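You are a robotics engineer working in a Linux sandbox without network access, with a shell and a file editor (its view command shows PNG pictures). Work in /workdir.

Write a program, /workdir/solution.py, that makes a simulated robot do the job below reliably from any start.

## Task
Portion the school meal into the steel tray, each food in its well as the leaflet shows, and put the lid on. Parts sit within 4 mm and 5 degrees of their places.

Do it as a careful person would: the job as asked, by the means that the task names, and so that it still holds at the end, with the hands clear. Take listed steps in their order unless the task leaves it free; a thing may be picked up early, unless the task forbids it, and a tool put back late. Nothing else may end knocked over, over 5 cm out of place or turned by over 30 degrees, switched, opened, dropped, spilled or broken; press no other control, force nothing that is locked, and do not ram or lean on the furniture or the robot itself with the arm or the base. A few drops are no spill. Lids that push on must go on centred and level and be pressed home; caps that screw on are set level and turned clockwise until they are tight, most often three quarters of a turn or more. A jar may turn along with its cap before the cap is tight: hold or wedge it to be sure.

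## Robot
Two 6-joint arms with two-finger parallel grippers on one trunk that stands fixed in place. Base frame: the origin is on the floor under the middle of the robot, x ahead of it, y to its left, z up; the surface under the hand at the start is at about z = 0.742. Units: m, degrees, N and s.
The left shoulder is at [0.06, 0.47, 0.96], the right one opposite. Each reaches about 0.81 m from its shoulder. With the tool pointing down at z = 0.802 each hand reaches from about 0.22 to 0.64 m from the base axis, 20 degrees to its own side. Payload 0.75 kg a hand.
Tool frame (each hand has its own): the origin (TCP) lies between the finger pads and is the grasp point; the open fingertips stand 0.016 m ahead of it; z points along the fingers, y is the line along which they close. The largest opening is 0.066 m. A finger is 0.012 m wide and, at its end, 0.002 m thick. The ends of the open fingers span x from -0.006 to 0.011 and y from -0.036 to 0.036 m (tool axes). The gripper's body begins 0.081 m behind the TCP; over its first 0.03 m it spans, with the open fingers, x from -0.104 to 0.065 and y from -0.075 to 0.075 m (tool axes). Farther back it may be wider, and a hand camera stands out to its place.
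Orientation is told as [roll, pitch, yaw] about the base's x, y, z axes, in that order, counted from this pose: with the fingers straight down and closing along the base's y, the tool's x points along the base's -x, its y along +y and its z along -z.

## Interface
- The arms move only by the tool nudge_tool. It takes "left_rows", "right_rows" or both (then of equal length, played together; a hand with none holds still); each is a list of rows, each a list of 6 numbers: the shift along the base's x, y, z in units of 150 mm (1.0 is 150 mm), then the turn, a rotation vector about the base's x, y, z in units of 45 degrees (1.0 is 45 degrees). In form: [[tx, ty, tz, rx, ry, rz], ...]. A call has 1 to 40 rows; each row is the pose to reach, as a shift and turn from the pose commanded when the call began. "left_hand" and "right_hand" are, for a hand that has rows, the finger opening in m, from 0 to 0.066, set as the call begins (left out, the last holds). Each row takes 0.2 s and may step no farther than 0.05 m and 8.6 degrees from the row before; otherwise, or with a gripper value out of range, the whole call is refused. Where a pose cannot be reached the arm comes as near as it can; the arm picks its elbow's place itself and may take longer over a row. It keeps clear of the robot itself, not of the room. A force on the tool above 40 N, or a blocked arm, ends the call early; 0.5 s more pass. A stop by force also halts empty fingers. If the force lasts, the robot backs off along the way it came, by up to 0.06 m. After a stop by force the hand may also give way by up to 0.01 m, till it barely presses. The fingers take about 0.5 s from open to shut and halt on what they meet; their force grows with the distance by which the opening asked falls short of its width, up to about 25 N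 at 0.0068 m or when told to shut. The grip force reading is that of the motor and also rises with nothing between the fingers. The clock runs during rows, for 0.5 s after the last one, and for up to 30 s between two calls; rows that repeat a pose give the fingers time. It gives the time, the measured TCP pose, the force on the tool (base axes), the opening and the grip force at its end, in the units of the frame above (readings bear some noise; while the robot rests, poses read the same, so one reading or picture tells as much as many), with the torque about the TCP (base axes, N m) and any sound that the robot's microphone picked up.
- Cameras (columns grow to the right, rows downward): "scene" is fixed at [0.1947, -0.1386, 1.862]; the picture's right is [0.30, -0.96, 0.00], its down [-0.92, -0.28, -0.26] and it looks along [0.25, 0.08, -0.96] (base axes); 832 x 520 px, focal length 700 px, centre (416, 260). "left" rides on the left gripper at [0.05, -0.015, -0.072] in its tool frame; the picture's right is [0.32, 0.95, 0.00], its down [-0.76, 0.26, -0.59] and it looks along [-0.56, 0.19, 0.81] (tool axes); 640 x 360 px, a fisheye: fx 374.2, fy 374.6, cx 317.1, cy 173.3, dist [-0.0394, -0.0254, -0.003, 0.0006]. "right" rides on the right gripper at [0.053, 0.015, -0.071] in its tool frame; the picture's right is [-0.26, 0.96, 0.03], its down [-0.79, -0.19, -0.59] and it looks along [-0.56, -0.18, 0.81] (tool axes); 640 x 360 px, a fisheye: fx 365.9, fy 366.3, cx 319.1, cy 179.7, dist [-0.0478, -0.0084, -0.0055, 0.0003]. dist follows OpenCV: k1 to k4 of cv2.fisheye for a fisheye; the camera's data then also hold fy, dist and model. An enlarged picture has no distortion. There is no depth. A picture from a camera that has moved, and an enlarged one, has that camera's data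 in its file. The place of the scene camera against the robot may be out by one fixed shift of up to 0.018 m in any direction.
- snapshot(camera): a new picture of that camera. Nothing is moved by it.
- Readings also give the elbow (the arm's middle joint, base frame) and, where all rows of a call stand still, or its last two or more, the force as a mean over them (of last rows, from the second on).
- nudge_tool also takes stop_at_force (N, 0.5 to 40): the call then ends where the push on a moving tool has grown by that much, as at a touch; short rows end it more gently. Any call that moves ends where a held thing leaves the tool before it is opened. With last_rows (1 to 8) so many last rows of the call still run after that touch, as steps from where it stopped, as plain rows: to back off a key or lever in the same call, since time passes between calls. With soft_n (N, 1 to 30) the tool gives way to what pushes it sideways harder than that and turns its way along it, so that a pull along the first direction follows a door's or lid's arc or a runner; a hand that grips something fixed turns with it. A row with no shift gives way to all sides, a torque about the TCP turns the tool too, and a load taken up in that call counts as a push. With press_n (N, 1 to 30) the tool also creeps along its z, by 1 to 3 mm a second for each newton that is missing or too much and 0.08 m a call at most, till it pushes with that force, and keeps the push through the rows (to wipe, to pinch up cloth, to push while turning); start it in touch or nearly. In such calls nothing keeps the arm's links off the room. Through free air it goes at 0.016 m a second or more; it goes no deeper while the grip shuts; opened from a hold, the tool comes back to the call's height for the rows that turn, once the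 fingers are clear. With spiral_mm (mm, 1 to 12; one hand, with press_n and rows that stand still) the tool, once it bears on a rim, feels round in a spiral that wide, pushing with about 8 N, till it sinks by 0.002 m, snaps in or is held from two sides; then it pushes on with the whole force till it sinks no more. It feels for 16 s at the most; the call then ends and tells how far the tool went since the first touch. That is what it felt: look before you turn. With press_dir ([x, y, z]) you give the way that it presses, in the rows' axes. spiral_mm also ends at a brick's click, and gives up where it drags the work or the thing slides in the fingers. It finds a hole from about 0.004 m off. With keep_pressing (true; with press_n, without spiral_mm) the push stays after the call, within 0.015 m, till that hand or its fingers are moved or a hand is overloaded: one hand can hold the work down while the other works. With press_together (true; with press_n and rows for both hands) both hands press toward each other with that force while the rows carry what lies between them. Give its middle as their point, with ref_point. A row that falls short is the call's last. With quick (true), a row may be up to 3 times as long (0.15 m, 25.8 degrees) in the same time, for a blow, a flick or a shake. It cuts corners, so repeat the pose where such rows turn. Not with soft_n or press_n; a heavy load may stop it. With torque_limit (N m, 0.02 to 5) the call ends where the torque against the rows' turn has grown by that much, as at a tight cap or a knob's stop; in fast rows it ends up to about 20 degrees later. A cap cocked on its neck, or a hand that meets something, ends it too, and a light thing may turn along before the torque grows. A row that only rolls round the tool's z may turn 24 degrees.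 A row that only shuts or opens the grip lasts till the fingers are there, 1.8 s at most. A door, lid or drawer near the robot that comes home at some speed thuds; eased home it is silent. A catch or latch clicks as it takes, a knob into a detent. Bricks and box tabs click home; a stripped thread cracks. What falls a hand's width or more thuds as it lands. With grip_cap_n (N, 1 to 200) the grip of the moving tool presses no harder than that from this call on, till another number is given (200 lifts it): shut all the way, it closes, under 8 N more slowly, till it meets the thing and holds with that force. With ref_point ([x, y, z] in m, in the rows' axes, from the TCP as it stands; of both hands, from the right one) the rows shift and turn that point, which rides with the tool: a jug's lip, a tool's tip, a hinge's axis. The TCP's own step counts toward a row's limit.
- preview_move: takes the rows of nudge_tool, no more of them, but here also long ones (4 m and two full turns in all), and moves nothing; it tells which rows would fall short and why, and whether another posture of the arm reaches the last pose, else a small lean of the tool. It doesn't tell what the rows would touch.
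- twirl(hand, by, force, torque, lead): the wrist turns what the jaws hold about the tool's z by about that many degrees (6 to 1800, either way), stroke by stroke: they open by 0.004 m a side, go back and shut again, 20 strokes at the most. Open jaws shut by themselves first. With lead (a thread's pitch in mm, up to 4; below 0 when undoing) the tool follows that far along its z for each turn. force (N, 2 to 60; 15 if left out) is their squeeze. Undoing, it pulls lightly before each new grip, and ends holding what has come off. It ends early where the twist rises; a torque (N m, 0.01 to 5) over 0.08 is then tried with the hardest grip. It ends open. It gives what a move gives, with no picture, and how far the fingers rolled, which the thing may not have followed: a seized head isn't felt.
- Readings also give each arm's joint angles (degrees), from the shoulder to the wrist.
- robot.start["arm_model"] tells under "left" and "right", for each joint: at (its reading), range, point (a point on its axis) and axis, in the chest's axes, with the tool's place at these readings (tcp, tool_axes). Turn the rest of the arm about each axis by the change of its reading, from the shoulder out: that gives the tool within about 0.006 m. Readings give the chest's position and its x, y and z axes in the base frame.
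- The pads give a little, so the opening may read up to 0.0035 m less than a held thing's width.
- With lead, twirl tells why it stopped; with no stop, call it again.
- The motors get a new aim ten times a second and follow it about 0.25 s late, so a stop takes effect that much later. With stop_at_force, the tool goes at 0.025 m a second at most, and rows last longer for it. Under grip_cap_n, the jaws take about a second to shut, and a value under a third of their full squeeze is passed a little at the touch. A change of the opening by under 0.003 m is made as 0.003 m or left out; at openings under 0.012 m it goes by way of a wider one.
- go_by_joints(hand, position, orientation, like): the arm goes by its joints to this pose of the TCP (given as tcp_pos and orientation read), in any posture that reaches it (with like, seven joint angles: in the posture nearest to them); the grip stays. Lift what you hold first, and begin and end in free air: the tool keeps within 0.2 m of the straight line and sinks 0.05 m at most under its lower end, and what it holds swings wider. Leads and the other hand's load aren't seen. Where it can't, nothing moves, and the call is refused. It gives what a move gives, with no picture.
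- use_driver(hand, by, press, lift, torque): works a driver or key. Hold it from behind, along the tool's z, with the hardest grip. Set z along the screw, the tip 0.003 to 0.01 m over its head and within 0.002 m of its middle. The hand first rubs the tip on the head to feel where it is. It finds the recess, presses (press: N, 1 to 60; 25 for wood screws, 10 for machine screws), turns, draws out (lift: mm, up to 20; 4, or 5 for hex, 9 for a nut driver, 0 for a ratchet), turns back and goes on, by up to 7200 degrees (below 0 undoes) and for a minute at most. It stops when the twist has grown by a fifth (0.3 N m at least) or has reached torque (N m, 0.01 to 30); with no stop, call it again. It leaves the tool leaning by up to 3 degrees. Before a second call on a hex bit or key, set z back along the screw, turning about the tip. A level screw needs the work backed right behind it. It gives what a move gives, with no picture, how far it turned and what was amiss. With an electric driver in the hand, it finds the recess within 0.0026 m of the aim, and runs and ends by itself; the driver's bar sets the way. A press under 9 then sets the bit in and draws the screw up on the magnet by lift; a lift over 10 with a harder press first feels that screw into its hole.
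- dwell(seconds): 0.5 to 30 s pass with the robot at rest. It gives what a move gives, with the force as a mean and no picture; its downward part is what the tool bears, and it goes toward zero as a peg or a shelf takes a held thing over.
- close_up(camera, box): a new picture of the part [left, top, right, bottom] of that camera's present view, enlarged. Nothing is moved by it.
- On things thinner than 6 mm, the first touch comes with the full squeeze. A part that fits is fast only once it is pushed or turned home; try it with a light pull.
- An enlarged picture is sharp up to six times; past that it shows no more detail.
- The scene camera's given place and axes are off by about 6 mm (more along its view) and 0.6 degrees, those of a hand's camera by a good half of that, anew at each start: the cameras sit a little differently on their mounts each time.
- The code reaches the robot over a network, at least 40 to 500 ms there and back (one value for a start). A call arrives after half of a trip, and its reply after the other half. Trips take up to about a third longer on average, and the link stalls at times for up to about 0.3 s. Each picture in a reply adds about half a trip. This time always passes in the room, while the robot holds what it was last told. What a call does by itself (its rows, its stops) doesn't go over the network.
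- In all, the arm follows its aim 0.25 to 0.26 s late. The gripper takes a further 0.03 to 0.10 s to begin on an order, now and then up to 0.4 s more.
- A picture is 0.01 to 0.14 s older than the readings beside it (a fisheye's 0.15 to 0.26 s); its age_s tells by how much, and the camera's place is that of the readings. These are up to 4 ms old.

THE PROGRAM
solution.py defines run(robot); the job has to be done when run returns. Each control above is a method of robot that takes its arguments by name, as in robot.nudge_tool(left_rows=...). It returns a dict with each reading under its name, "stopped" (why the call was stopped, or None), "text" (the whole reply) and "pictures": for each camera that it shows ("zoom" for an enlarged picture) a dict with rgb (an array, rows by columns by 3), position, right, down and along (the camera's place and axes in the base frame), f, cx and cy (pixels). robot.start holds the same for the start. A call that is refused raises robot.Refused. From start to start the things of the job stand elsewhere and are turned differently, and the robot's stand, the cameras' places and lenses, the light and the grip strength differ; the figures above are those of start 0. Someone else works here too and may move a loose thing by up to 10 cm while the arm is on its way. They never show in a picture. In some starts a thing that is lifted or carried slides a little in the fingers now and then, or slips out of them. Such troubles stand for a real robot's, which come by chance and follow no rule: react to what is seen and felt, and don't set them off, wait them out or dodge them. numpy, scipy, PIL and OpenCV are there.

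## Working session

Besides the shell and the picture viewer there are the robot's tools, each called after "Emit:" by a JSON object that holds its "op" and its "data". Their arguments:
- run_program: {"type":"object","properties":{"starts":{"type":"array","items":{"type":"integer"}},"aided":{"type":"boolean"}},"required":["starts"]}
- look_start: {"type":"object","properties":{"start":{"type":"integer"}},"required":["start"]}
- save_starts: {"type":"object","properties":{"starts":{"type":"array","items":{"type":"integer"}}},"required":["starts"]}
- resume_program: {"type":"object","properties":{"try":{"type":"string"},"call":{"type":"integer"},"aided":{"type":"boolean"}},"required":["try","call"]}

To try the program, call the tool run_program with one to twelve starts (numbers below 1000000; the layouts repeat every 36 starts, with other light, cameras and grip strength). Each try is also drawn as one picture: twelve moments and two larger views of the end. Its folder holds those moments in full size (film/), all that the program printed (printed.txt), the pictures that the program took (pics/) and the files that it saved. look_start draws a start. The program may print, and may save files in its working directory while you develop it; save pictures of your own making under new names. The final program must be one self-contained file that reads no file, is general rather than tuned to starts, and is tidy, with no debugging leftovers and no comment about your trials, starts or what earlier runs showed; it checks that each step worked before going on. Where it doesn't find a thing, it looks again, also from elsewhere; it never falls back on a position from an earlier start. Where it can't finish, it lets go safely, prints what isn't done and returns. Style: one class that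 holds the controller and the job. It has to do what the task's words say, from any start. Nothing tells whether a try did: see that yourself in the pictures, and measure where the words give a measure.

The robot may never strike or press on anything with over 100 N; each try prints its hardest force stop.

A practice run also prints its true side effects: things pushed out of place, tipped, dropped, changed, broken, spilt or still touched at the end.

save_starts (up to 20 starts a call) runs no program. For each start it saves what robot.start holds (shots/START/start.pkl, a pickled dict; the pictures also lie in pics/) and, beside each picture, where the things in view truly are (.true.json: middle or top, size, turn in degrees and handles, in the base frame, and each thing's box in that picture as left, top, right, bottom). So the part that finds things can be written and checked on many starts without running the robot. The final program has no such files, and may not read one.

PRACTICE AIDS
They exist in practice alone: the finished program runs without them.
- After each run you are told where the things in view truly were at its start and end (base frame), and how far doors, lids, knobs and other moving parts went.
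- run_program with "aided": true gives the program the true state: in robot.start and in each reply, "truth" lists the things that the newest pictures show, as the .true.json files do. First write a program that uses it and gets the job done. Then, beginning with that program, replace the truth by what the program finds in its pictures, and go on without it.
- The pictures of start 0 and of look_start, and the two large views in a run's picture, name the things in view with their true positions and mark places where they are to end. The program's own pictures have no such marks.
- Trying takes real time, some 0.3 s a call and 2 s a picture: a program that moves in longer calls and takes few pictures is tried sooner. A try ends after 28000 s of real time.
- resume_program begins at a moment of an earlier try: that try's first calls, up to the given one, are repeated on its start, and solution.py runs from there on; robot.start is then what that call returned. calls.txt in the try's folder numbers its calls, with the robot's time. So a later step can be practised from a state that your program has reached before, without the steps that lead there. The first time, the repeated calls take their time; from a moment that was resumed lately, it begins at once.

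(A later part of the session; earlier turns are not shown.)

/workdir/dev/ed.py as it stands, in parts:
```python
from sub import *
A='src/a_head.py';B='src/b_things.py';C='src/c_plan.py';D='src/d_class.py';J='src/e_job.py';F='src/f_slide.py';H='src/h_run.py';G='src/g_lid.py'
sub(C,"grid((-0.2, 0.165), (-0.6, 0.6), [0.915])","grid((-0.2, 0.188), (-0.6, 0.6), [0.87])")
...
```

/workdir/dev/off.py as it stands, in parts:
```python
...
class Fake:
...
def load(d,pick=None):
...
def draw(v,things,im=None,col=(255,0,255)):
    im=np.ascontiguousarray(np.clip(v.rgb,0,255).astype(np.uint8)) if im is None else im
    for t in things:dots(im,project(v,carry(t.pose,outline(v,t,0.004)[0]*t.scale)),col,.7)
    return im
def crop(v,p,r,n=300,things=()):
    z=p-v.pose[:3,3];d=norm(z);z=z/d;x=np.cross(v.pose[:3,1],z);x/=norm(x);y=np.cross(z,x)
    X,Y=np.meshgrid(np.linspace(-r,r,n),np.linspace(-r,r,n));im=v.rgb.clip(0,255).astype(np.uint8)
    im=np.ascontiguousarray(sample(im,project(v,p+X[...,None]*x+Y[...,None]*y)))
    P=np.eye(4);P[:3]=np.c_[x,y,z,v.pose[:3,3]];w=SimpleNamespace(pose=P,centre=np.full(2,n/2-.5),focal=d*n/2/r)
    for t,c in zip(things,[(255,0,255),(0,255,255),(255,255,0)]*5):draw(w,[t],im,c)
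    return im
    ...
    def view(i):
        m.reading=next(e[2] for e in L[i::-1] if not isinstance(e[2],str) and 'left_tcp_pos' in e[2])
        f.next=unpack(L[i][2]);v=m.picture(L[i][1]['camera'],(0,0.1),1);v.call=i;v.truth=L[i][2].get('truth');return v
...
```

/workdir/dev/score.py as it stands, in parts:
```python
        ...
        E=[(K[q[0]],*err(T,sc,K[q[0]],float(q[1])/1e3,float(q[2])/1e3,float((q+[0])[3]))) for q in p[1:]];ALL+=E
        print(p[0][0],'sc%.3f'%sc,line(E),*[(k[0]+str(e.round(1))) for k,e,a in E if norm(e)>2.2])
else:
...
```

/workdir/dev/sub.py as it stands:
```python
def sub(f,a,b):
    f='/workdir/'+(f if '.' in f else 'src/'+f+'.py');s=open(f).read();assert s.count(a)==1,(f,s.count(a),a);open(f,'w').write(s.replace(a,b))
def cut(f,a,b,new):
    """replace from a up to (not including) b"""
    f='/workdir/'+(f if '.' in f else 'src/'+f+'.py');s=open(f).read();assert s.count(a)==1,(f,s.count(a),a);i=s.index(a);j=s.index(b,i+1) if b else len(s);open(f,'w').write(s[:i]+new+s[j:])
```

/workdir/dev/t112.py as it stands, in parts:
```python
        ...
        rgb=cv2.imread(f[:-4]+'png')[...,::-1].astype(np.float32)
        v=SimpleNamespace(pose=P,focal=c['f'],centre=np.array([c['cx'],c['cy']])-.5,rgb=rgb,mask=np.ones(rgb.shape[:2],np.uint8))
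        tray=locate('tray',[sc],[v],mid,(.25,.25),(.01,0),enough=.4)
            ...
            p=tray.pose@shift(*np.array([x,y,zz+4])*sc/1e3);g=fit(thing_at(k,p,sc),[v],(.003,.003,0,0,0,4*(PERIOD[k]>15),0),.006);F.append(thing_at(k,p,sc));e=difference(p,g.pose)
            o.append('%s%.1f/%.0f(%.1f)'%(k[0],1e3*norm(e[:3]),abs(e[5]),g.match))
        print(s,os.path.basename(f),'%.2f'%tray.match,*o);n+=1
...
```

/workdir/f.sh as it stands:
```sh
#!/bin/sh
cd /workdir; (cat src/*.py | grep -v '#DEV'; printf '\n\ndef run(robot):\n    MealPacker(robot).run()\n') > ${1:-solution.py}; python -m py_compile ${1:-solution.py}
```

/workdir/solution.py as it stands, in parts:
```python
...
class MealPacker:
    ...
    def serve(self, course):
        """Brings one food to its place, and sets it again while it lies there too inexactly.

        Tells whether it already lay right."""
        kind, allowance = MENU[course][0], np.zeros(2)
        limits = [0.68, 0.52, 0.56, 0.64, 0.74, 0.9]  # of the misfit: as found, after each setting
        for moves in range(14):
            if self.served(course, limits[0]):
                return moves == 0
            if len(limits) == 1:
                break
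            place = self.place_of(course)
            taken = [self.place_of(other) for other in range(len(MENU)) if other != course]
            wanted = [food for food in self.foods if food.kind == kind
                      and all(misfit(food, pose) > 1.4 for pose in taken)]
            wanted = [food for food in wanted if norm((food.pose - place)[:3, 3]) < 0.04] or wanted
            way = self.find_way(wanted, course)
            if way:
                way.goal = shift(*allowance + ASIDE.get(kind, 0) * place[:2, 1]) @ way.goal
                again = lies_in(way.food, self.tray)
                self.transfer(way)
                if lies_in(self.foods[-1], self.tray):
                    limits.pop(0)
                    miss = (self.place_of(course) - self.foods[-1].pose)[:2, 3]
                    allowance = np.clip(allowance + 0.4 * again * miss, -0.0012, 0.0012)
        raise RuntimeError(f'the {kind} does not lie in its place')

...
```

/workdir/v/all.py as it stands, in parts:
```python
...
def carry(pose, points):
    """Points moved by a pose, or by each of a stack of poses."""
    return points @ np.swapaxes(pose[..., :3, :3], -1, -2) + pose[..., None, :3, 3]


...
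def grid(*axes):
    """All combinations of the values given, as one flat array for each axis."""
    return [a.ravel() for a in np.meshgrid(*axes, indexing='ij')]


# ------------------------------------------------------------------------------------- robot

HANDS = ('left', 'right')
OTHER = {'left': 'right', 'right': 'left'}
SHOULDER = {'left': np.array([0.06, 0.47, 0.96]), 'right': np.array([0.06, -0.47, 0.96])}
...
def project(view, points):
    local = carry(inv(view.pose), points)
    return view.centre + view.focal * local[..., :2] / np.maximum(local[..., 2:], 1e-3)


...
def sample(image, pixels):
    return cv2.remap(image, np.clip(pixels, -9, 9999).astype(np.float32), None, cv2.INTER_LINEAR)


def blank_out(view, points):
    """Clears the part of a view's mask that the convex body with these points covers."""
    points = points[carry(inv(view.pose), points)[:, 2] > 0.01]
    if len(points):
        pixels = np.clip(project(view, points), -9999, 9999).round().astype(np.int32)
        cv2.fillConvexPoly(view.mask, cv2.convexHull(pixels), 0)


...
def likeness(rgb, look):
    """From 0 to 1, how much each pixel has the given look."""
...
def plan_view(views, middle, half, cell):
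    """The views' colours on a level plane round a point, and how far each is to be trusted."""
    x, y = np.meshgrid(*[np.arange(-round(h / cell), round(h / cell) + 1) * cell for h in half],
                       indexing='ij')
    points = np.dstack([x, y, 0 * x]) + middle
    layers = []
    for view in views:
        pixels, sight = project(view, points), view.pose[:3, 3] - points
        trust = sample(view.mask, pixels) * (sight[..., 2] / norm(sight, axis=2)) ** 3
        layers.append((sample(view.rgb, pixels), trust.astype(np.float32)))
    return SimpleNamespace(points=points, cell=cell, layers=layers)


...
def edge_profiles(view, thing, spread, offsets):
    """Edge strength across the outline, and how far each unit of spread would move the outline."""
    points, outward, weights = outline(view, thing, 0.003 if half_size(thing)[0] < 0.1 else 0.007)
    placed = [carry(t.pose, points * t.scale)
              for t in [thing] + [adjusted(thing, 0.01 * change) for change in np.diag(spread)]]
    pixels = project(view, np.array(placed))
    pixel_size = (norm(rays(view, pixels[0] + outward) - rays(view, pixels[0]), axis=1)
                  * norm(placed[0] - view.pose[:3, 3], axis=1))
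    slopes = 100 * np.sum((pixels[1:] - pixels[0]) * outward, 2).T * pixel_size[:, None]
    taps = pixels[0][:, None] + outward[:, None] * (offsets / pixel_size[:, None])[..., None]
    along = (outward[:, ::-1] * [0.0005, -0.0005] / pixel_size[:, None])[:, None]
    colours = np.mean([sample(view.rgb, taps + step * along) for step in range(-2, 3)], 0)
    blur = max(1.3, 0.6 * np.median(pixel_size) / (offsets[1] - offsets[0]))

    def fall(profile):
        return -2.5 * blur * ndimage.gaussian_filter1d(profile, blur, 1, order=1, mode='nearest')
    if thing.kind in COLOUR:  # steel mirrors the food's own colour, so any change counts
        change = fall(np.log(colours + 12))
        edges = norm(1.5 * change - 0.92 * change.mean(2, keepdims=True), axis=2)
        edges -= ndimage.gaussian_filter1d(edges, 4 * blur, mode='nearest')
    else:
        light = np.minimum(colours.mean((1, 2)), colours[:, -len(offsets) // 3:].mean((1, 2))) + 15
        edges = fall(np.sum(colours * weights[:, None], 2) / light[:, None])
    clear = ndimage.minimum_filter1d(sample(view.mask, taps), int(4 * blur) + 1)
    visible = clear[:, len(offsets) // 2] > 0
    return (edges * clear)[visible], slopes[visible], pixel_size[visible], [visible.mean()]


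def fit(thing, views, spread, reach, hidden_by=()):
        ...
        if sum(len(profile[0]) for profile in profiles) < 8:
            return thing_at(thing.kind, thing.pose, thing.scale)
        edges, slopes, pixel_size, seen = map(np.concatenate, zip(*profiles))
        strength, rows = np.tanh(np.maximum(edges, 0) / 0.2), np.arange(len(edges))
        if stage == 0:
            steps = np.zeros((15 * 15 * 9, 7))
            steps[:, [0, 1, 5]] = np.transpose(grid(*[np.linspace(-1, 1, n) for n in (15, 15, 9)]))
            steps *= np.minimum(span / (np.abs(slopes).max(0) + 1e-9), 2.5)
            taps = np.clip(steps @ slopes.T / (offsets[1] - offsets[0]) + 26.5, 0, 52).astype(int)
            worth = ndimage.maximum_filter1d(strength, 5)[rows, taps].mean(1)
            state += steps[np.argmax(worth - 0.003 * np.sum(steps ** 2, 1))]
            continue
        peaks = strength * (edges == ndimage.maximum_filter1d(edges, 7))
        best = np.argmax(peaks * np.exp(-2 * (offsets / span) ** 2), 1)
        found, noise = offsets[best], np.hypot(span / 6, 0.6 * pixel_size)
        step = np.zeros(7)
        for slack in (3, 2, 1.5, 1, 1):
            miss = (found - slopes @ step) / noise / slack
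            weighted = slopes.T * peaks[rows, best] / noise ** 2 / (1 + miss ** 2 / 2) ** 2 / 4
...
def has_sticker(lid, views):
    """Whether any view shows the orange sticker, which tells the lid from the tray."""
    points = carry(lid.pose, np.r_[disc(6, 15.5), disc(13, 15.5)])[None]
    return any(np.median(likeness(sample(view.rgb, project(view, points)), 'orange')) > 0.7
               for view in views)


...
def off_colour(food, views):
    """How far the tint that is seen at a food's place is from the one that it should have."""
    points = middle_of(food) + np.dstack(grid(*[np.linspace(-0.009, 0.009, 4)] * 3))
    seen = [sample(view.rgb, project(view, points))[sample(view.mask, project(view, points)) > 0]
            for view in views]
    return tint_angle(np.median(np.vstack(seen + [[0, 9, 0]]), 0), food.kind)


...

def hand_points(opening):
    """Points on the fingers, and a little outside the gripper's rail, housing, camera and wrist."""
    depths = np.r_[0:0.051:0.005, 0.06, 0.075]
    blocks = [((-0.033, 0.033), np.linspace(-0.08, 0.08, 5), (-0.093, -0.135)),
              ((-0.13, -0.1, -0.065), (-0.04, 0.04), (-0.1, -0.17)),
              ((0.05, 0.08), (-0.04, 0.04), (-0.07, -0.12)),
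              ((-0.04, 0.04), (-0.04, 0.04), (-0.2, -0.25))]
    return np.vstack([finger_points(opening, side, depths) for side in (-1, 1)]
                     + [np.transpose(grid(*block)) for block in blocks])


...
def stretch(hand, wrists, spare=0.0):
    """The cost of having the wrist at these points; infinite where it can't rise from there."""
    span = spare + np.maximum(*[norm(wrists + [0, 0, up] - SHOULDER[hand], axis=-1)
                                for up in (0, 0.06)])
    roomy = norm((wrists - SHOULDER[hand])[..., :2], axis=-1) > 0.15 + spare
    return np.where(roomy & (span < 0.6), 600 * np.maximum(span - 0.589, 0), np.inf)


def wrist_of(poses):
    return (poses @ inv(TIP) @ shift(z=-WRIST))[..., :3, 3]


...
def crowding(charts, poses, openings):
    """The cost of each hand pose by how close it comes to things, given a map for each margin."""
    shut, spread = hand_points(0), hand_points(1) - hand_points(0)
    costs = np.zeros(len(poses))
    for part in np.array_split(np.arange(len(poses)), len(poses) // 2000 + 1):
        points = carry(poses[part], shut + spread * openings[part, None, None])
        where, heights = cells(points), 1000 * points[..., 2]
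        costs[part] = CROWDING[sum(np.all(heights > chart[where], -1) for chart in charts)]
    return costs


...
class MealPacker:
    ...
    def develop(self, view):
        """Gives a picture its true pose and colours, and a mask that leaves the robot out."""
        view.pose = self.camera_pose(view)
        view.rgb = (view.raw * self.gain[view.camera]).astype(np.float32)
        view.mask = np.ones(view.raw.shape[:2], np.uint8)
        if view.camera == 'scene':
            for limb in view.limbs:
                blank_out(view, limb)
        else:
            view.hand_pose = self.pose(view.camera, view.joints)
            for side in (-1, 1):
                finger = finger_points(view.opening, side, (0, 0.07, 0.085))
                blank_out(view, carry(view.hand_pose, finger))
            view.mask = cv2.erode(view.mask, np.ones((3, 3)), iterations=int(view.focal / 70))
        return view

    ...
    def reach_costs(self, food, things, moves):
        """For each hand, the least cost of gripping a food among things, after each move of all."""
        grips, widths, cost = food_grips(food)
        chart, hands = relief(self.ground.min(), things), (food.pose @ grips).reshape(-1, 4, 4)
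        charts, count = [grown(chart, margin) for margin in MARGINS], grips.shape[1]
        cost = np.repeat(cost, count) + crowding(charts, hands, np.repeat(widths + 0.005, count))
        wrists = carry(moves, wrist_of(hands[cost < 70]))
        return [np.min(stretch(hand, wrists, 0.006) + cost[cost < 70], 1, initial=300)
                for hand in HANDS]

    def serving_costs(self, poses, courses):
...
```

```bash
cd /workdir/dev && cat >> ends.txt <<'EOF'
802 512 -234 47; r 468 -135; r 537 -200; r 504 -170; t 476 -271 136; t 479 -271 136; d 414 -210 138; c 542 -329; l 510 -235 47
804 507 -249 103; r 397 -229; r 493 -207; r 445 -216; t 518 -299 -169; t 517 -298 -168; d 430 -317 -168; m 581 -188 103; l 506 -249 -78
805 461 -196 88; r 457 -153; r 411 -151; t 459 -246 -3; t 458 -247 -4; d 372 -241 178; c 545 -249; m 544 -158 89; l 460 -197 -92
807 484 -152 -169; r 442 -167; r 452 -211; r 461 -260; t 536 -142 101; t 534 -140 -80; d 552 -230 -77; c 517 -54; m 427 -79 -168; l 484 -154 11
809 396 -131 -81; r 499 -158; r 407 -171; r 452 -165; t 388 -81 8; t 388 -80 7; d 477 -71 9; c 303 -95; m 321 -184 -82; l 394 -133 99
810 506 -243 20; r 514 -136; r 547 -224; r 530 -179; t 458 -260 108; d 431 -177 111; m 575 -306 21; l 506 -246 20
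EOF
python score.py - < ends.txt | tail -11; python t112.py 802 804 805 810 | awk 'NR%2'
```

```text
802 sc1.000 r1.5 r0.6 r2.3 t2.2/1 t1.6/1 d0.7/1 c1.0 l2.2/0 r[-2.1  1. ] l[0.8 2.1]
804 sc1.039 r0.7 r0.6 r2.2 t0.2/2 t1.6/1 d1.8/1 m2.0/0 l1.0/1
805 sc0.996 r1.1 r1.0 t0.8/1 t1.9/2 d0.4/0 c0.9 m1.3/1 l1.4/0
807 sc1.039 r1.9 r2.2 r0.9 t1.6/0 t2.8/1 d2.2/2 c0.8 m1.9/1 l2.0/0 r[-1.8  1.4] t[-2.8 -0. ]
809 sc1.007 r1.4 r1.5 r2.0 t1.0/1 t1.8/2 d2.5/0 c0.4 m1.7/1 l2.8/0 d[ 1.  -2.4] l[-2.3 -1.7]
810 sc1.011 r1.9 r2.3 r1.6 t0.9/2 d1.6/1 m1.6/1 l3.0/0 r[-0.8 -2.2] l[-2.8  1. ]
rice 71 [0.1 0.3 0. ] [1.2 1.1 0. ]
corn 19 [-0.3  0.3  0. ] [1.1 1.4 0. ]
tempeh 47 [-0.1  0.6 -1.2] [1.  1.  0.9]
melon 22 [-0.6  0.1  0.4] [0.7 1.  0.8]
drumstick 23 [-0.  -0.2  1.1] [1.  1.2 1.1]
802 642_zoom.json 0.73 r2.6/0(0.8) r0.6/0(0.8) r1.2/0(0.7) c1.8/0(0.9) d1.1/1(1.0) m2.3/1(1.0) t1.4/0(0.9)
804 815_zoom.json 0.76 r1.4/0(0.8) r0.9/0(1.0) r1.7/0(0.8) c2.3/0(0.8) d1.9/1(0.9) m1.0/1(1.0) t2.1/1(0.9)
805 797_zoom.json 0.81 r1.3/0(0.9) r1.4/0(1.0) r0.5/0(0.8) c1.3/0(0.9) d1.3/0(0.9) m0.4/1(1.0) t0.5/1(1.0)
810 651_zoom.json 0.88 r0.8/0(0.9) r1.6/0(1.0) r1.1/0(0.9) c1.9/0(0.9) d0.9/1(0.9) m1.5/1(0.9) t1.6/0(1.0)
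```

Emit:
{"op": "run_program", "data": {"starts": [811,812,814,816,817,818]}}

```text
start 811: the program did not end by itself; ended at 288 s after 84 calls; force stops 0; side effects: none; picture: runs/059_start811/film.png
truly, at the start (base frame, m): school meal tray middle [0.541, -0.209, 0.769], turned -47.0 degrees; rice round middle [0.328, 0.229, 0.769], turned -174.0 degrees; rice round middle [0.336, 0.134, 0.769], turned -119.0 degrees; rice round middle [0.375, 0.032, 0.769], turned -111.0 degrees; tempeh block middle [0.428, 0.264, 0.759], turned -126.0 degrees; tempeh block middle [0.448, 0.179, 0.759], turned 22.0 degrees; fried drumstick middle [0.511, 0.24, 0.766], turned 80.0 degrees; corn cob piece middle [0.452, 0.099, 0.768], turned 92.0 degrees; watermelon piece middle [0.554, 0.165, 0.762], turned -43.0 degrees; school meal tray lid middle [0.53, -0.501, 0.801], turned 96.0 degrees; serving pan middle [0.452, 0.163, 0.758], turned -72.0 degrees
truly, at the end (base frame, m): school meal tray middle [0.541, -0.209, 0.769], turned -47.0 degrees; rice round middle [0.328, 0.229, 0.769], turned -174.0 degrees; rice round middle [0.336, 0.134, 0.769], turned -119.0 degrees; rice round middle [0.375, 0.032, 0.769], turned -111.0 degrees; tempeh block middle [0.428, 0.264, 0.759], turned -126.0 degrees; tempeh block middle [0.448, 0.179, 0.759], turned 22.0 degrees; fried drumstick middle [0.511, 0.24, 0.766], turned 80.0 degrees; corn cob piece middle [0.452, 0.099, 0.768], turned 92.0 degrees; watermelon piece middle [0.554, 0.165, 0.762], turned -43.0 degrees; school meal tray lid middle [0.53, -0.501, 0.801], turned 96.0 degrees

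start 812: the program ran to its end; ended at 2019 s after 763 calls; force stops 0; side effects: none; picture: runs/059_start812/film.png
truly, at the start (base frame, m): school meal tray middle [0.49, -0.168, 0.765], turned 89.0 degrees; rice round middle [0.371, 0.207, 0.765], turned -120.0 degrees; rice round middle [0.392, 0.094, 0.765], turned -92.0 degrees; rice round middle [0.484, 0.051, 0.765], turned -108.0 degrees; tempeh block middle [0.473, 0.212, 0.755], turned 8.0 degrees; tempeh block middle [0.46, 0.114, 0.755], turned -101.0 degrees; fried drumstick middle [0.548, 0.168, 0.762], turned -53.0 degrees; corn cob piece middle [0.394, 0.036, 0.764], turned -72.0 degrees; watermelon piece middle [0.572, 0.069, 0.758], turned -67.0 degrees; school meal tray lid middle [0.521, -0.461, 0.798], turned -127.0 degrees; serving pan middle [0.478, 0.118, 0.754], turned -85.0 degrees
truly, at the end (base frame, m): school meal tray middle [0.448, -0.162, 0.765], turned 87.0 degrees; rice round middle [0.351, -0.115, 0.764], turned 64.0 degrees; rice round middle [0.399, -0.118, 0.764], turned -88.0 degrees; tempeh block middle [0.446, -0.212, 0.771], turned -4.0 degrees; tempeh block middle [0.448, -0.211, 0.754], turned 177.0 degrees; fried drumstick middle [0.359, -0.207, 0.761], turned 179.0 degrees; corn cob piece middle [0.535, -0.215, 0.763], turned -13.0 degrees; watermelon piece middle [0.533, -0.123, 0.758], turned 88.0 degrees; school meal tray lid middle [0.448, -0.162, 0.789], turned -93.0 degrees
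Trouble: the tray is no longer where it was
The meal is packed.

start 814: the program ran to its end; ended at 1750 s after 638 calls; force stops 0; side effects: none; picture: runs/059_start814/film.png
truly, at the start (base frame, m): school meal tray middle [0.479, -0.237, 0.772], turned -74.0 degrees; rice round middle [0.31, 0.208, 0.772], turned 122.0 degrees; rice round middle [0.335, 0.153, 0.772], turned -167.0 degrees; rice round middle [0.314, 0.055, 0.772], turned 142.0 degrees; tempeh block middle [0.398, 0.247, 0.762], turned -40.0 degrees; tempeh block middle [0.398, 0.176, 0.762], turned 108.0 degrees; fried drumstick middle [0.489, 0.197, 0.769], turned -32.0 degrees; corn cob piece middle [0.388, 0.083, 0.771], turned -58.0 degrees; watermelon piece middle [0.488, 0.129, 0.765], turned 5.0 degrees; school meal tray lid middle [0.514, -0.441, 0.805], turned 175.0 degrees; serving pan middle [0.408, 0.156, 0.761], turned -86.0 degrees
truly, at the end (base frame, m): school meal tray middle [0.422, -0.163, 0.772], turned -101.0 degrees; rice round middle [0.512, -0.224, 0.771], turned 34.0 degrees; rice round middle [0.419, -0.206, 0.771], turned 107.0 degrees; rice round middle [0.465, -0.214, 0.771], turned 115.0 degrees; tempeh block middle [0.432, -0.114, 0.761], turned 168.0 degrees; tempeh block middle [0.432, -0.113, 0.777], turned 169.0 degrees; fried drumstick middle [0.52, -0.132, 0.768], turned -11.0 degrees; corn cob piece middle [0.346, -0.096, 0.77], turned 125.0 degrees; watermelon piece middle [0.334, -0.189, 0.764], turned -100.0 degrees; school meal tray lid middle [0.42, -0.164, 0.796], turned -101.0 degrees
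The meal is packed.

start 816: the program ran to its end; ended at 1910 s after 781 calls; force stops 0; side effects: none; picture: runs/059_start816/film.png
truly, at the start (base frame, m): school meal tray middle [0.54, -0.181, 0.757], turned 106.0 degrees; rice round middle [0.37, 0.198, 0.757], turned -141.0 degrees; rice round middle [0.37, 0.119, 0.757], turned 103.0 degrees; rice round middle [0.36, 0.059, 0.757], turned -51.0 degrees; tempeh block middle [0.432, 0.234, 0.747], turned -54.0 degrees; tempeh block middle [0.448, 0.121, 0.747], turned 54.0 degrees; fried drumstick middle [0.549, 0.2, 0.753], turned 12.0 degrees; corn cob piece middle [0.465, 0.057, 0.756], turned 120.0 degrees; watermelon piece middle [0.544, 0.114, 0.75], turned -144.0 degrees; school meal tray lid middle [0.533, -0.438, 0.789], turned -71.0 degrees; serving pan middle [0.451, 0.14, 0.745], turned -88.0 degrees
truly, at the end (base frame, m): school meal tray middle [0.474, -0.187, 0.757], turned 120.0 degrees; rice round middle [0.369, -0.202, 0.756], turned -172.0 degrees; rice round middle [0.449, -0.154, 0.756], turned 60.0 degrees; rice round middle [0.409, -0.177, 0.756], turned 146.0 degrees; tempeh block middle [0.498, -0.231, 0.746], turned -151.0 degrees; tempeh block middle [0.499, -0.229, 0.763], turned 30.0 degrees; fried drumstick middle [0.424, -0.273, 0.753], turned -148.0 degrees; corn cob piece middle [0.574, -0.186, 0.755], turned 115.0 degrees; watermelon piece middle [0.525, -0.11, 0.75], turned 121.0 degrees; school meal tray lid middle [0.475, -0.188, 0.781], turned -60.0 degrees
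The meal is packed.

start 817: the program ran to its end; ended at 1955 s after 643 calls; force stops 0; side effects: none; picture: runs/059_start817/film.png
truly, at the start (base frame, m): school meal tray middle [0.371, -0.256, 0.771], turned 144.0 degrees; rice round middle [0.383, 0.153, 0.771], turned 67.0 degrees; rice round middle [0.363, 0.083, 0.771], turned -66.0 degrees; rice round middle [0.359, 0.02, 0.771], turned -50.0 degrees; tempeh block middle [0.487, 0.156, 0.761], turned -53.0 degrees; tempeh block middle [0.439, 0.072, 0.761], turned 157.0 degrees; fried drumstick middle [0.553, -0.024, 0.768], turned 164.0 degrees; corn cob piece middle [0.43, -0.001, 0.77], turned -148.0 degrees; watermelon piece middle [0.574, 0.118, 0.765], turned -114.0 degrees; school meal tray lid middle [0.312, -0.535, 0.803], turned 168.0 degrees; serving pan middle [0.463, 0.068, 0.76], turned -103.0 degrees; leaflet middle [0.706, -0.244, 0.88], turned -100.0 degrees
truly, at the end (base frame, m): school meal tray middle [0.369, -0.249, 0.771], turned 172.0 degrees; rice round middle [0.314, -0.34, 0.77], turned 102.0 degrees; rice round middle [0.326, -0.248, 0.77], turned -43.0 degrees; rice round middle [0.32, -0.293, 0.77], turned -73.0 degrees; tempeh block middle [0.417, -0.258, 0.76], turned 81.0 degrees; tempeh block middle [0.417, -0.257, 0.777], turned -98.0 degrees; corn cob piece middle [0.429, -0.173, 0.77], turned -36.0 degrees; watermelon piece middle [0.34, -0.164, 0.764], turned 171.0 degrees; school meal tray lid middle [0.367, -0.25, 0.795], turned 172.0 degrees; lid stand middle [0.307, -0.55, 0.775], turned -93.0 degrees
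The meal is packed.

start 818: the program ran to its end; ended at 2234 s after 847 calls; force stops 0; side effects: none; picture: runs/059_start818/film.png
truly, at the start (base frame, m): school meal tray middle [0.546, -0.199, 0.769], turned 3.0 degrees; rice round middle [0.43, 0.292, 0.769], turned 155.0 degrees; rice round middle [0.519, 0.142, 0.769], turned -67.0 degrees; rice round middle [0.454, 0.112, 0.769], turned -99.0 degrees; tempeh block middle [0.505, 0.306, 0.758], turned 108.0 degrees; tempeh block middle [0.539, 0.227, 0.758], turned -65.0 degrees; fried drumstick middle [0.611, 0.186, 0.765], turned 99.0 degrees; corn cob piece middle [0.426, 0.215, 0.768], turned 150.0 degrees; watermelon piece middle [0.597, 0.295, 0.762], turned -131.0 degrees; school meal tray lid middle [0.537, -0.472, 0.801], turned 100.0 degrees; serving pan middle [0.525, 0.232, 0.757], turned -80.0 degrees
truly, at the end (base frame, m): school meal tray middle [0.515, -0.179, 0.769], turned 17.0 degrees; rice round middle [0.528, -0.073, 0.768], turned -173.0 degrees; rice round middle [0.556, -0.162, 0.768], turned -175.0 degrees; rice round middle [0.542, -0.116, 0.768], turned -147.0 degrees; tempeh block middle [0.468, -0.195, 0.774], turned 106.0 degrees; tempeh block middle [0.467, -0.194, 0.758], turned 106.0 degrees; fried drumstick middle [0.441, -0.11, 0.765], turned 109.0 degrees; corn cob piece middle [0.494, -0.277, 0.767], turned 76.0 degrees; watermelon piece middle [0.58, -0.245, 0.761], turned 17.0 degrees; school meal tray lid middle [0.514, -0.178, 0.793], turned 17.0 degrees
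The meal is packed.
```

```bash
cd /workdir/dev && cat >> ends.txt <<'EOF'
812 448 -162 87; r 351 -115; r 399 -118; t 446 -212 -4; t 448 -211 177; d 359 -207 179; c 535 -215; m 533 -123 88; l 448 -162 -93
814 422 -163 -101; r 512 -224; r 419 -206; r 465 -214; t 432 -114 168; t 432 -113 169; d 520 -132 -11; c 346 -96; m 334 -189 -100; l 420 -164 -101
816 474 -187 120; r 369 -202; r 449 -154; r 409 -177; t 498 -231 -151; t 499 -229 30; d 424 -273 -148; c 574 -186; m 525 -110 121; l 475 -188 -60
817 369 -249 172; r 314 -340; r 326 -248; r 320 -293; t 417 -258 81; t 417 -257 -98; c 429 -173; m 340 -164 171; l 367 -250 172
818 515 -179 17; r 528 -73; r 556 -162; r 542 -116; t 468 -195 106; t 467 -194 106; d 441 -110 109; c 494 -277; m 580 -245 17; l 514 -178 17
EOF
python score.py - < ends.txt | tail -10 | head -5; python t112.py 812 817 | awk 'NR%2'
```

```text
812 sc1.000 r1.2 r1.1 t1.2/1 t3.1/0 d1.6/2 c4.0 m2.7/1 l0.0/0 t[-3.1 -0.6] c[-3.9 -1. ] m[-2.  -1.7]
814 sc1.011 r0.8 r0.6 r1.0 t0.0/1 t1.0/0 d1.6/0 c1.5 m0.3/1 l2.2/0 l[-1.8 -1.4]
816 sc1.000 r2.9 r1.4 r1.3 t0.9/1 t1.3/0 d1.7/2 c1.3 m1.9/1 l1.4/0 r[0.2 2.9]
817 sc0.986 r0.9 r1.0 r0.8 t1.7/1 t0.8/0 c1.0 m0.7/1 l2.2/0 l[ 1.3 -1.8]
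818 sc1.011 r1.8 r1.4 r1.4 t2.1/1 t0.9/1 d1.8/2 c1.5 m0.9/0 l1.4/0
812 739_zoom.json 0.78 r1.4/0(0.9) r1.8/0(0.9) r1.9/0(0.8) c2.0/0(1.0) d0.8/2(0.9) m1.7/0(1.0) t1.0/1(1.0)
817 588_zoom.json 0.77 r0.7/0(0.8) r1.2/0(0.9) r1.4/0(0.8) c1.8/0(1.0) d0.3/0(0.9) m0.5/0(0.8) t1.8/1(0.9)
```

```bash
cd /workdir/dev && cat > e_.py <<'EOF'
from sub import *
sub('f_slide',"""        wrists = carry(moves, wrist_of(hands[cost < 70]))
        return [np.min(stretch(hand, wrists, 0.006) + cost[cost < 70], 1, initial=300)
                for hand in HANDS]
""","""        wrists, cost = wrist_of(hands[cost < 70]), cost[cost < 70]
        return np.hstack([[np.min(stretch(hand, carry(part, wrists), 0.006) + cost, 1, initial=300)
                           for hand in HANDS] for part in in_parts(moves, 100)])
""")
sub('c_plan',"for part in np.array_split(np.arange(len(poses)), len(poses) // 2000 + 1):","for part in in_parts(np.arange(len(poses)), 2000):")
sub('c_plan',"""def hand_points(opening):
""",'''def in_parts(array, most):
    """An array cut into parts of at most that length, to keep the memory in use small."""
    return np.array_split(array, len(array) // most + 1)


def hand_points(opening):
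''')
EOF
python e_.py; sed -i 's/if abs(v-last)>25:print(v,k);last=v/if v>=sorted(peak.values())[-1]*.8 and abs(v-last)>25:print(v,k);last=v/' t113.py; (python t113.py runs/052_start675 2000 > /tmp/a.txt &  python t113.py runs/052_start612 2000 > /tmp/b.txt; wait); head -14 /tmp/a.txt /tmp/b.txt
```

```text
==> /tmp/a.txt <==
base 215
The meal is packed.
calls 768 time 164.3220615386963 peak 438
390 set_up/find_vessels/locate/fit/edge_profiles
436 set_up/find_vessels/locate/fit
389 set_up/find_vessels/locate/fit/maximum_filter1d
358 set_up/find_vessels/locate/fit/argmax

==> /tmp/b.txt <==
base 238
The meal is packed.
calls 843 time 170.445139169693 peak 442
393 set_up/find_vessels/locate/fit/edge_profiles
438 set_up/find_vessels/locate/fit
377 set_up/find_vessels/locate/fit/_mean
```

```bash
cd /workdir/dev && grep -n "\.rgb" ../src/*.py | cut -c1-150; cat > e_.py <<'EOF'
from sub import *
sub('a_head',"""def blank_out(view, points):
""",'''def colours_at(view, pixels):
    return sample(view.raw, pixels) * view.gain


def blank_out(view, points):
''')
sub('b_things',"layers.append((sample(view.rgb, pixels),","layers.append((colours_at(view, pixels),")
sub('b_things',"[sample(view.rgb, taps + step * along)","[colours_at(view, taps + step * along)")
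sub('b_things',"likeness(sample(view.rgb, project(view, points)),","likeness(colours_at(view, project(view, points)),")
sub('b_things',"seen = [sample(view.rgb, project(view, points))[","seen = [colours_at(view, project(view, points))[")
sub('d_class',"view.rgb = (view.raw * self.gain[view.camera]).astype(np.float32)","view.gain = self.gain[view.camera].astype(np.float32)")
sub('c_plan','''def in_parts(array, most):
    """An array cut into parts of at most that length, to keep the memory in use small."""
    return np.array_split(array, len(array) // most + 1)


''','')
sub('a_head','''    return [a.ravel() for a in np.meshgrid(*axes, indexing='ij')]
''','''    return [a.ravel() for a in np.meshgrid(*axes, indexing='ij')]


def in_parts(array, most):
    """An array cut into parts of at most that length, to keep the memory in use small."""
    return np.array_split(array, len(array) // most + 1)
''')
sub('b_things',"""            taps = np.clip(steps @ slopes.T / (offsets[1] - offsets[0]) + 26.5, 0, 52).astype(int)
            worth = ndimage.maximum_filter1d(strength, 5)[rows, taps].mean(1)
""","""            nearby, pitch = ndimage.maximum_filter1d(strength, 5), offsets[1] - offsets[0]
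            taps = (np.clip(part @ slopes.T / pitch + 26.5, 0, 52) for part in in_parts(steps, 200))
            worth = np.hstack([nearby[rows, tap.astype(int)].mean(1) for tap in taps])
""")
sub('dev/off.py',"np.clip(v.rgb,0,255)","np.clip(v.raw*v.gain,0,255)")
sub('dev/off.py',"im=v.rgb.clip","im=(v.raw*v.gain).clip")
sub('dev/t112.py',"rgb=rgb,","raw=rgb,gain=1,")
sub('dev/t112.py',"abs(e[5]),g.match))","abs(e[5]),g.match)+(str((1e3*e[:3]@p[:3,:2]).round(1)) if os.environ.get('V') else ''))")
EOF
python e_.py; V=1 python t112.py 812; grep ^812 ends.txt | sed 's/^//' > /tmp/l.txt; sed 's/norm(e)>2.2/1/' score.py > /tmp/sc.py; cp /tmp/sc.py sc_.py; python sc_.py - < /tmp/l.txt | head -1; sed -i 's/\*.8 and/*.7 and/' t113.py; python t113.py runs/052_start675 2000
```

```text
../src/b_things.py:150:        layers.append((sample(view.rgb, pixels), trust.astype(np.float32)))
../src/b_things.py:221:    colours = np.mean([sample(view.rgb, taps + step * along) for step in range(-2, 3)], 0)
../src/b_things.py:309:    return any(np.median(likeness(sample(view.rgb, project(view, points)), 'orange')) > 0.7
../src/b_things.py:338:    seen = [sample(view.rgb, project(view, points))[sample(view.mask, project(view, points)) > 0]
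../src/d_class.py:241:        view.rgb = (view.raw * self.gain[view.camera]).astype(np.float32)
812 739_zoom.json 0.78 r1.4/0(0.9)[0.6 1.3] r1.8/0(0.9)[0.7 1.6] r1.9/0(0.8)[1.9 0.2] c2.0/0(1.0)[-1.8  0.8] d0.8/2(0.9)[-0.8 -0.2] m1.7/0(1.0)[-1.1 -1.3] t1.0/1(1.0)[0.4 0.9]
812 736_zoom.json 0.77 r1.4/0(0.9)[0.5 1.3] r1.6/0(1.0)[0.7 1.5] r1.9/0(0.8)[1.8 0.2] c2.3/0(0.9)[-2.2  0.6] d0.8/2(0.9)[-0.7 -0.3] m1.9/0(0.9)[-1.  -1.6] t0.8/1(1.0)[0.  0.8]
812 sc1.000 r1.2 r1.1 t1.2/1 t3.1/0 d1.6/2 c4.0 m2.7/1 l0.0/0 r[1.1 0.5] r[-0.4  1. ] t[-1.1  0.5] t[-3.1 -0.6] d[-1.3  1. ] c[-3.9 -1. ] m[-2.  -1.7] l[0. 0.]
base 216
Trouble: list index out of range
Trouble: list index out of range
Trouble: list index out of range
Trouble: list index out of range
Trouble: list index out of range
Trouble: list index out of range
Trouble: list index out of range
Trouble: list index out of range
Trouble: list index out of range
Trouble: list index out of range
Trouble: list index out of range
Trouble: list index out of range
Trouble: list index out of range
Trouble: list index out of range
Trouble: list index out of range
Trouble: list index out of range
Trouble: list index out of range
Trouble: list index out of range
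Trouble: list index out of range
Trouble: list index out of range
Trouble: list index out of range
Not done: serving the melon, serving the tempeh, serving the tempeh, putting the lid on, pressing the lid home, putting the pan back, clearing the hands
calls 789 time 103.13918709754944 peak 235
186 set_up/find_vessels/locate/sightings/plan_view
232 set_up/find_vessels/map_table/grown
180 set_up/find_vessels/chart/relief/paint
235 set_up/find_vessels/chart/grown
180 set_up/find_vessels/chart
213 set_up/find_vessels/map_table/label
```

```bash
cd /workdir/dev && cat > e_.py <<'EOF'
from sub import *
sub('h_run',"limits = [0.68, 0.52, 0.56, 0.64, 0.74, 0.9]","limits = [0.68, 0.44, 0.48, 0.56, 0.7, 0.9]")
EOF
python e_.py; cd ..; ./f.sh; cp -r src v/src_c12b; cp solution.py v/final_c12b.py; awk 'length>100' solution.py; grep -n -i -E "(#|\"\"\").*(trial|starts|earlier|run [0-9]|debug|todo)" solution.py; python - <<'EOF'
import ast,re,collections
s=open('solution.py').read();t=ast.parse(s);w=collections.Counter(re.findall(r'\w+',s))
print('unused',[n.name for n in ast.walk(t) if isinstance(n,ast.FunctionDef) and w[n.name]<2],[n.id for n in ast.walk(t) if isinstance(n,ast.Name) and isinstance(n.ctx,ast.Store) and w[n.id]<2],'classes',sum(isinstance(n,ast.ClassDef) for n in ast.walk(t)))
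EOF
```

```text
unused ['__init__'] [] classes 1
```

Emit:
{"op": "run_program", "data": {"starts": [819,821,823,824,825,847]}}

```text
start 819: the program ran to its end; ended at 2117 s after 741 calls; force stops 0; side effects: none; picture: runs/060_start819/film.png
truly, at the start (base frame, m): school meal tray middle [0.529, -0.293, 0.768], turned 138.0 degrees; rice round middle [0.416, 0.17, 0.767], turned -166.0 degrees; rice round middle [0.399, 0.114, 0.767], turned 76.0 degrees; rice round middle [0.415, 0.025, 0.767], turned -172.0 degrees; tempeh block middle [0.489, 0.212, 0.757], turned -161.0 degrees; tempeh block middle [0.482, 0.129, 0.757], turned 134.0 degrees; fried drumstick middle [0.59, 0.098, 0.764], turned 105.0 degrees; corn cob piece middle [0.532, 0.064, 0.766], turned -62.0 degrees; watermelon piece middle [0.573, 0.207, 0.761], turned -99.0 degrees; school meal tray lid middle [0.559, -0.555, 0.8], turned -13.0 degrees; serving pan middle [0.508, 0.128, 0.755], turned -78.0 degrees
truly, at the end (base frame, m): school meal tray middle [0.461, -0.251, 0.768], turned 131.0 degrees; rice round middle [0.432, -0.224, 0.767], turned -171.0 degrees; rice round middle [0.361, -0.281, 0.767], turned -116.0 degrees; rice round middle [0.396, -0.252, 0.767], turned 164.0 degrees; tempeh block middle [0.495, -0.293, 0.757], turned 36.0 degrees; tempeh block middle [0.495, -0.292, 0.773], turned 36.0 degrees; fried drumstick middle [0.427, -0.345, 0.764], turned -137.0 degrees; corn cob piece middle [0.563, -0.239, 0.766], turned 45.0 degrees; watermelon piece middle [0.494, -0.165, 0.76], turned 137.0 degrees; school meal tray lid middle [0.464, -0.251, 0.792], turned -49.0 degrees
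The meal is packed.

start 821: the program ran to its end; ended at 2650 s after 966 calls; force stops 0; side effects: none; picture: runs/060_start821/film.png
truly, at the start (base frame, m): school meal tray middle [0.575, -0.215, 0.767], turned 80.0 degrees; rice round middle [0.418, 0.26, 0.767], turned -102.0 degrees; rice round middle [0.431, 0.192, 0.767], turned -155.0 degrees; rice round middle [0.454, 0.08, 0.767], turned -135.0 degrees; tempeh block middle [0.505, 0.284, 0.757], turned -8.0 degrees; tempeh block middle [0.526, 0.179, 0.757], turned 41.0 degrees; fried drumstick middle [0.622, 0.274, 0.763], turned 118.0 degrees; corn cob piece middle [0.527, 0.103, 0.766], turned -179.0 degrees; watermelon piece middle [0.628, 0.135, 0.76], turned 104.0 degrees; school meal tray lid middle [0.609, -0.426, 0.799], turned -102.0 degrees; serving pan middle [0.531, 0.185, 0.756], turned -82.0 degrees
truly, at the end (base frame, m): school meal tray middle [0.479, -0.168, 0.767], turned 94.0 degrees; rice round middle [0.38, -0.133, 0.766], turned 10.0 degrees; rice round middle [0.471, -0.128, 0.766], turned 130.0 degrees; rice round middle [0.426, -0.13, 0.766], turned 38.0 degrees; tempeh block middle [0.483, -0.216, 0.772], turned 3.0 degrees; tempeh block middle [0.483, -0.217, 0.756], turned -176.0 degrees; fried drumstick middle [0.397, -0.223, 0.763], turned -175.0 degrees; watermelon piece middle [0.556, -0.121, 0.759], turned 95.0 degrees; school meal tray lid middle [0.478, -0.169, 0.791], turned -85.0 degrees
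The meal is packed.

start 823: the program ran to its end; ended at 2015 s after 797 calls; force stops 0; side effects: none; picture: runs/060_start823/film.png
truly, at the start (base frame, m): school meal tray middle [0.509, -0.186, 0.766], turned -169.0 degrees; rice round middle [0.415, 0.223, 0.766], turned -152.0 degrees; rice round middle [0.48, 0.07, 0.766], turned -82.0 degrees; rice round middle [0.389, 0.069, 0.766], turned -71.0 degrees; tempeh block middle [0.478, 0.244, 0.755], turned -134.0 degrees; tempeh block middle [0.506, 0.156, 0.755], turned 33.0 degrees; fried drumstick middle [0.564, 0.126, 0.762], turned 87.0 degrees; corn cob piece middle [0.395, 0.143, 0.765], turned 56.0 degrees; watermelon piece middle [0.579, 0.202, 0.759], turned -20.0 degrees; school meal tray lid middle [0.491, -0.477, 0.799], turned 99.0 degrees; serving pan middle [0.498, 0.154, 0.754], turned -92.0 degrees
truly, at the end (base frame, m): school meal tray middle [0.502, -0.188, 0.766], turned -169.0 degrees; rice round middle [0.482, -0.295, 0.765], turned -138.0 degrees; rice round middle [0.462, -0.201, 0.765], turned -6.0 degrees; rice round middle [0.472, -0.247, 0.765], turned 101.0 degrees; tempeh block middle [0.554, -0.179, 0.771], turned 101.0 degrees; tempeh block middle [0.554, -0.178, 0.755], turned -78.0 degrees; fried drumstick middle [0.569, -0.265, 0.761], turned -77.0 degrees; corn cob piece middle [0.534, -0.092, 0.764], turned -37.0 degrees; watermelon piece middle [0.445, -0.114, 0.758], turned -168.0 degrees; school meal tray lid middle [0.501, -0.189, 0.79], turned -168.0 degrees
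The meal is packed.

start 824: the program ran to its end; ended at 2359 s after 909 calls; force stops 0; side effects: none; picture: runs/060_start824/film.png
truly, at the start (base frame, m): school meal tray middle [0.426, -0.216, 0.767], turned 105.0 degrees; rice round middle [0.377, 0.285, 0.767], turned 47.0 degrees; rice round middle [0.371, 0.187, 0.767], turned -53.0 degrees; rice round middle [0.364, 0.089, 0.767], turned -44.0 degrees; tempeh block middle [0.48, 0.264, 0.757], turned 20.0 degrees; tempeh block middle [0.465, 0.148, 0.757], turned 180.0 degrees; fried drumstick middle [0.559, 0.195, 0.764], turned 0.0 degrees; corn cob piece middle [0.43, 0.09, 0.766], turned 144.0 degrees; watermelon piece middle [0.565, 0.077, 0.761], turned -151.0 degrees; school meal tray lid middle [0.386, -0.426, 0.8], turned -102.0 degrees; serving pan middle [0.473, 0.167, 0.756], turned -103.0 degrees
truly, at the end (base frame, m): school meal tray middle [0.412, -0.164, 0.767], turned 101.0 degrees; rice round middle [0.307, -0.14, 0.767], turned 131.0 degrees; rice round middle [0.399, -0.122, 0.767], turned -134.0 degrees; rice round middle [0.354, -0.13, 0.767], turned -38.0 degrees; tempeh block middle [0.421, -0.215, 0.756], turned 10.0 degrees; tempeh block middle [0.422, -0.212, 0.773], turned -169.0 degrees; fried drumstick middle [0.335, -0.229, 0.763], turned -167.0 degrees; corn cob piece middle [0.507, -0.194, 0.766], turned -26.0 degrees; watermelon piece middle [0.484, -0.106, 0.76], turned 102.0 degrees; school meal tray lid middle [0.414, -0.166, 0.792], turned -79.0 degrees
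The meal is packed.

start 825: the program ran to its end; ended at 2478 s after 1018 calls; force stops 0; side effects: none; picture: runs/060_start825/film.png
truly, at the start (base frame, m): school meal tray middle [0.441, -0.159, 0.767], turned 176.0 degrees; rice round middle [0.288, 0.304, 0.768], turned 92.0 degrees; rice round middle [0.307, 0.232, 0.768], turned -32.0 degrees; rice round middle [0.326, 0.158, 0.768], turned -87.0 degrees; tempeh block middle [0.4, 0.337, 0.758], turned -62.0 degrees; tempeh block middle [0.372, 0.263, 0.758], turned -138.0 degrees; fried drumstick middle [0.467, 0.345, 0.764], turned -72.0 degrees; corn cob piece middle [0.419, 0.168, 0.767], turned -36.0 degrees; watermelon piece middle [0.503, 0.246, 0.761], turned -37.0 degrees; school meal tray lid middle [0.541, -0.377, 0.799], turned -99.0 degrees; serving pan middle [0.4, 0.266, 0.757], turned -78.0 degrees; leaflet middle [0.729, 0.038, 0.868], turned -79.0 degrees; serving glove box middle [0.699, 0.409, 0.773], turned -70.0 degrees
truly, at the end (base frame, m): school meal tray middle [0.398, -0.134, 0.767], turned 92.0 degrees; rice round middle [0.392, -0.092, 0.767], turned -67.0 degrees; rice round middle [0.345, -0.097, 0.767], turned 153.0 degrees; rice round middle [0.298, -0.099, 0.767], turned -58.0 degrees; tempeh block middle [0.398, -0.185, 0.757], turned 1.0 degrees; tempeh block middle [0.4, -0.183, 0.773], turned 3.0 degrees; fried drumstick middle [0.315, -0.187, 0.763], turned -177.0 degrees; corn cob piece middle [0.487, -0.176, 0.766], turned 19.0 degrees; watermelon piece middle [0.477, -0.09, 0.76], turned 93.0 degrees; school meal tray lid middle [0.397, -0.135, 0.791], turned -88.0 degrees
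Trouble: the tray is no longer where it was
The meal is packed.

start 847: the program ran to its end; ended at 1898 s after 698 calls; force stops 0; side effects: none; picture: runs/060_start847/film.png
truly, at the start (base frame, m): school meal tray middle [0.541, -0.209, 0.769], turned -47.0 degrees; rice round middle [0.328, 0.229, 0.769], turned -174.0 degrees; rice round middle [0.336, 0.134, 0.769], turned -119.0 degrees; rice round middle [0.375, 0.032, 0.769], turned -111.0 degrees; tempeh block middle [0.428, 0.264, 0.759], turned -126.0 degrees; tempeh block middle [0.448, 0.179, 0.759], turned 22.0 degrees; fried drumstick middle [0.511, 0.24, 0.766], turned 80.0 degrees; corn cob piece middle [0.452, 0.098, 0.768], turned 92.0 degrees; watermelon piece middle [0.555, 0.164, 0.762], turned -43.0 degrees; school meal tray lid middle [0.53, -0.501, 0.801], turned 96.0 degrees; serving pan middle [0.453, 0.163, 0.758], turned -72.0 degrees
truly, at the end (base frame, m): school meal tray middle [0.542, -0.209, 0.769], turned -47.0 degrees; rice round middle [0.576, -0.236, 0.768], turned -14.0 degrees; rice round middle [0.642, -0.174, 0.768], turned -148.0 degrees; rice round middle [0.609, -0.205, 0.768], turned -110.0 degrees; tempeh block middle [0.511, -0.173, 0.775], turned -138.0 degrees; tempeh block middle [0.509, -0.172, 0.758], turned 41.0 degrees; fried drumstick middle [0.575, -0.115, 0.765], turned 44.0 degrees; corn cob piece middle [0.447, -0.23, 0.767], turned 26.0 degrees; watermelon piece middle [0.512, -0.294, 0.762], turned -46.0 degrees; school meal tray lid middle [0.541, -0.209, 0.793], turned 133.0 degrees
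The meal is packed.
```

```bash
cd /workdir; tail -125 runs/060_start819/calls.txt | awk '{printf "%s:%s ", $1, substr($4,1,2)}'; echo; python - <<'EOF'
import glob,json,os,numpy as np
for f in sorted(glob.glob('/workdir/runs/060_start819/pics/*_zoom.json'))[-24:]:
    c=json.load(open(f));print(os.path.basename(f)[:3],np.round(c['position'],2),end=' ')
EOF
```

```text
617:nu 618:go 619:nu 620:nu 621:nu 622:nu 623:nu 624:cl 625:nu 626:nu 627:cl 628:cl 629:nu 630:nu 631:nu 632:nu 633:nu 634:cl 635:cl 636:nu 637:cl 638:nu 639:cl 640:nu 641:nu 642:nu 643:nu 644:nu 645:nu 646:nu 647:nu 648:nu 649:cl 650:nu 651:nu 652:nu 653:go 654:nu 655:nu 656:go 657:nu 658:nu 659:cl 660:nu 661:cl 662:nu 663:nu 664:cl 665:nu 666:nu 667:nu 668:nu 669:nu 670:nu 671:nu 672:nu 673:nu 674:nu 675:nu 676:nu 677:nu 678:nu 679:nu 680:nu 681:nu 682:nu 683:nu 684:nu 685:nu 686:nu 687:nu 688:nu 689:nu 690:nu 691:nu 692:nu 693:nu 694:nu 695:nu 696:nu 697:nu 698:nu 699:nu 700:cl 701:nu 702:cl 703:nu 704:nu 705:cl 706:nu 707:nu 708:nu 709:nu 710:nu 711:nu 712:nu 713:nu 714:nu 715:nu 716:nu 717:nu 718:nu 719:nu 720:nu 721:nu 722:nu 723:nu 724:nu 725:nu 726:nu 727:nu 728:nu 729:nu 730:nu 731:nu 732:nu 733:nu 734:nu 735:nu 736:nu 737:nu 738:nu 739:nu 740:nu 741:go 
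651 [ 0.46 -0.26  1.09] 652 [ 0.46 -0.26  1.09] 653 [ 0.46 -0.26  1.09] 655 [ 0.56 -0.55  1.16] 657 [ 0.57 -0.55  1.16] 660 [ 0.04 -0.52  2.14] 661 [ 0.04 -0.52  2.14] 664 [ 0.46 -0.26  1.13] 666 [ 0.46 -0.25  1.12] 670 [ 0.04 -0.52  2.14] 679 [ 0.36 -0.55  0.84] 682 [ 0.34 -0.61  0.84] 683 [ 0.04 -0.52  2.14] 689 [ 0.04 -0.52  2.14] 690 [ 0.04 -0.52  2.14] 692 [ 0.04 -0.52  2.14] 694 [ 0.04 -0.52  2.14] 704 [ 0.04 -0.52  2.14] 715 [ 0.45 -0.26  1.15] 717 [ 0.46 -0.26  1.15] 720 [ 0.04 -0.52  2.14] 757 [ 0.45 -0.25  1.15] 759 [ 0.46 -0.26  1.15] 762 [ 0.04 -0.52  2.14] 
```

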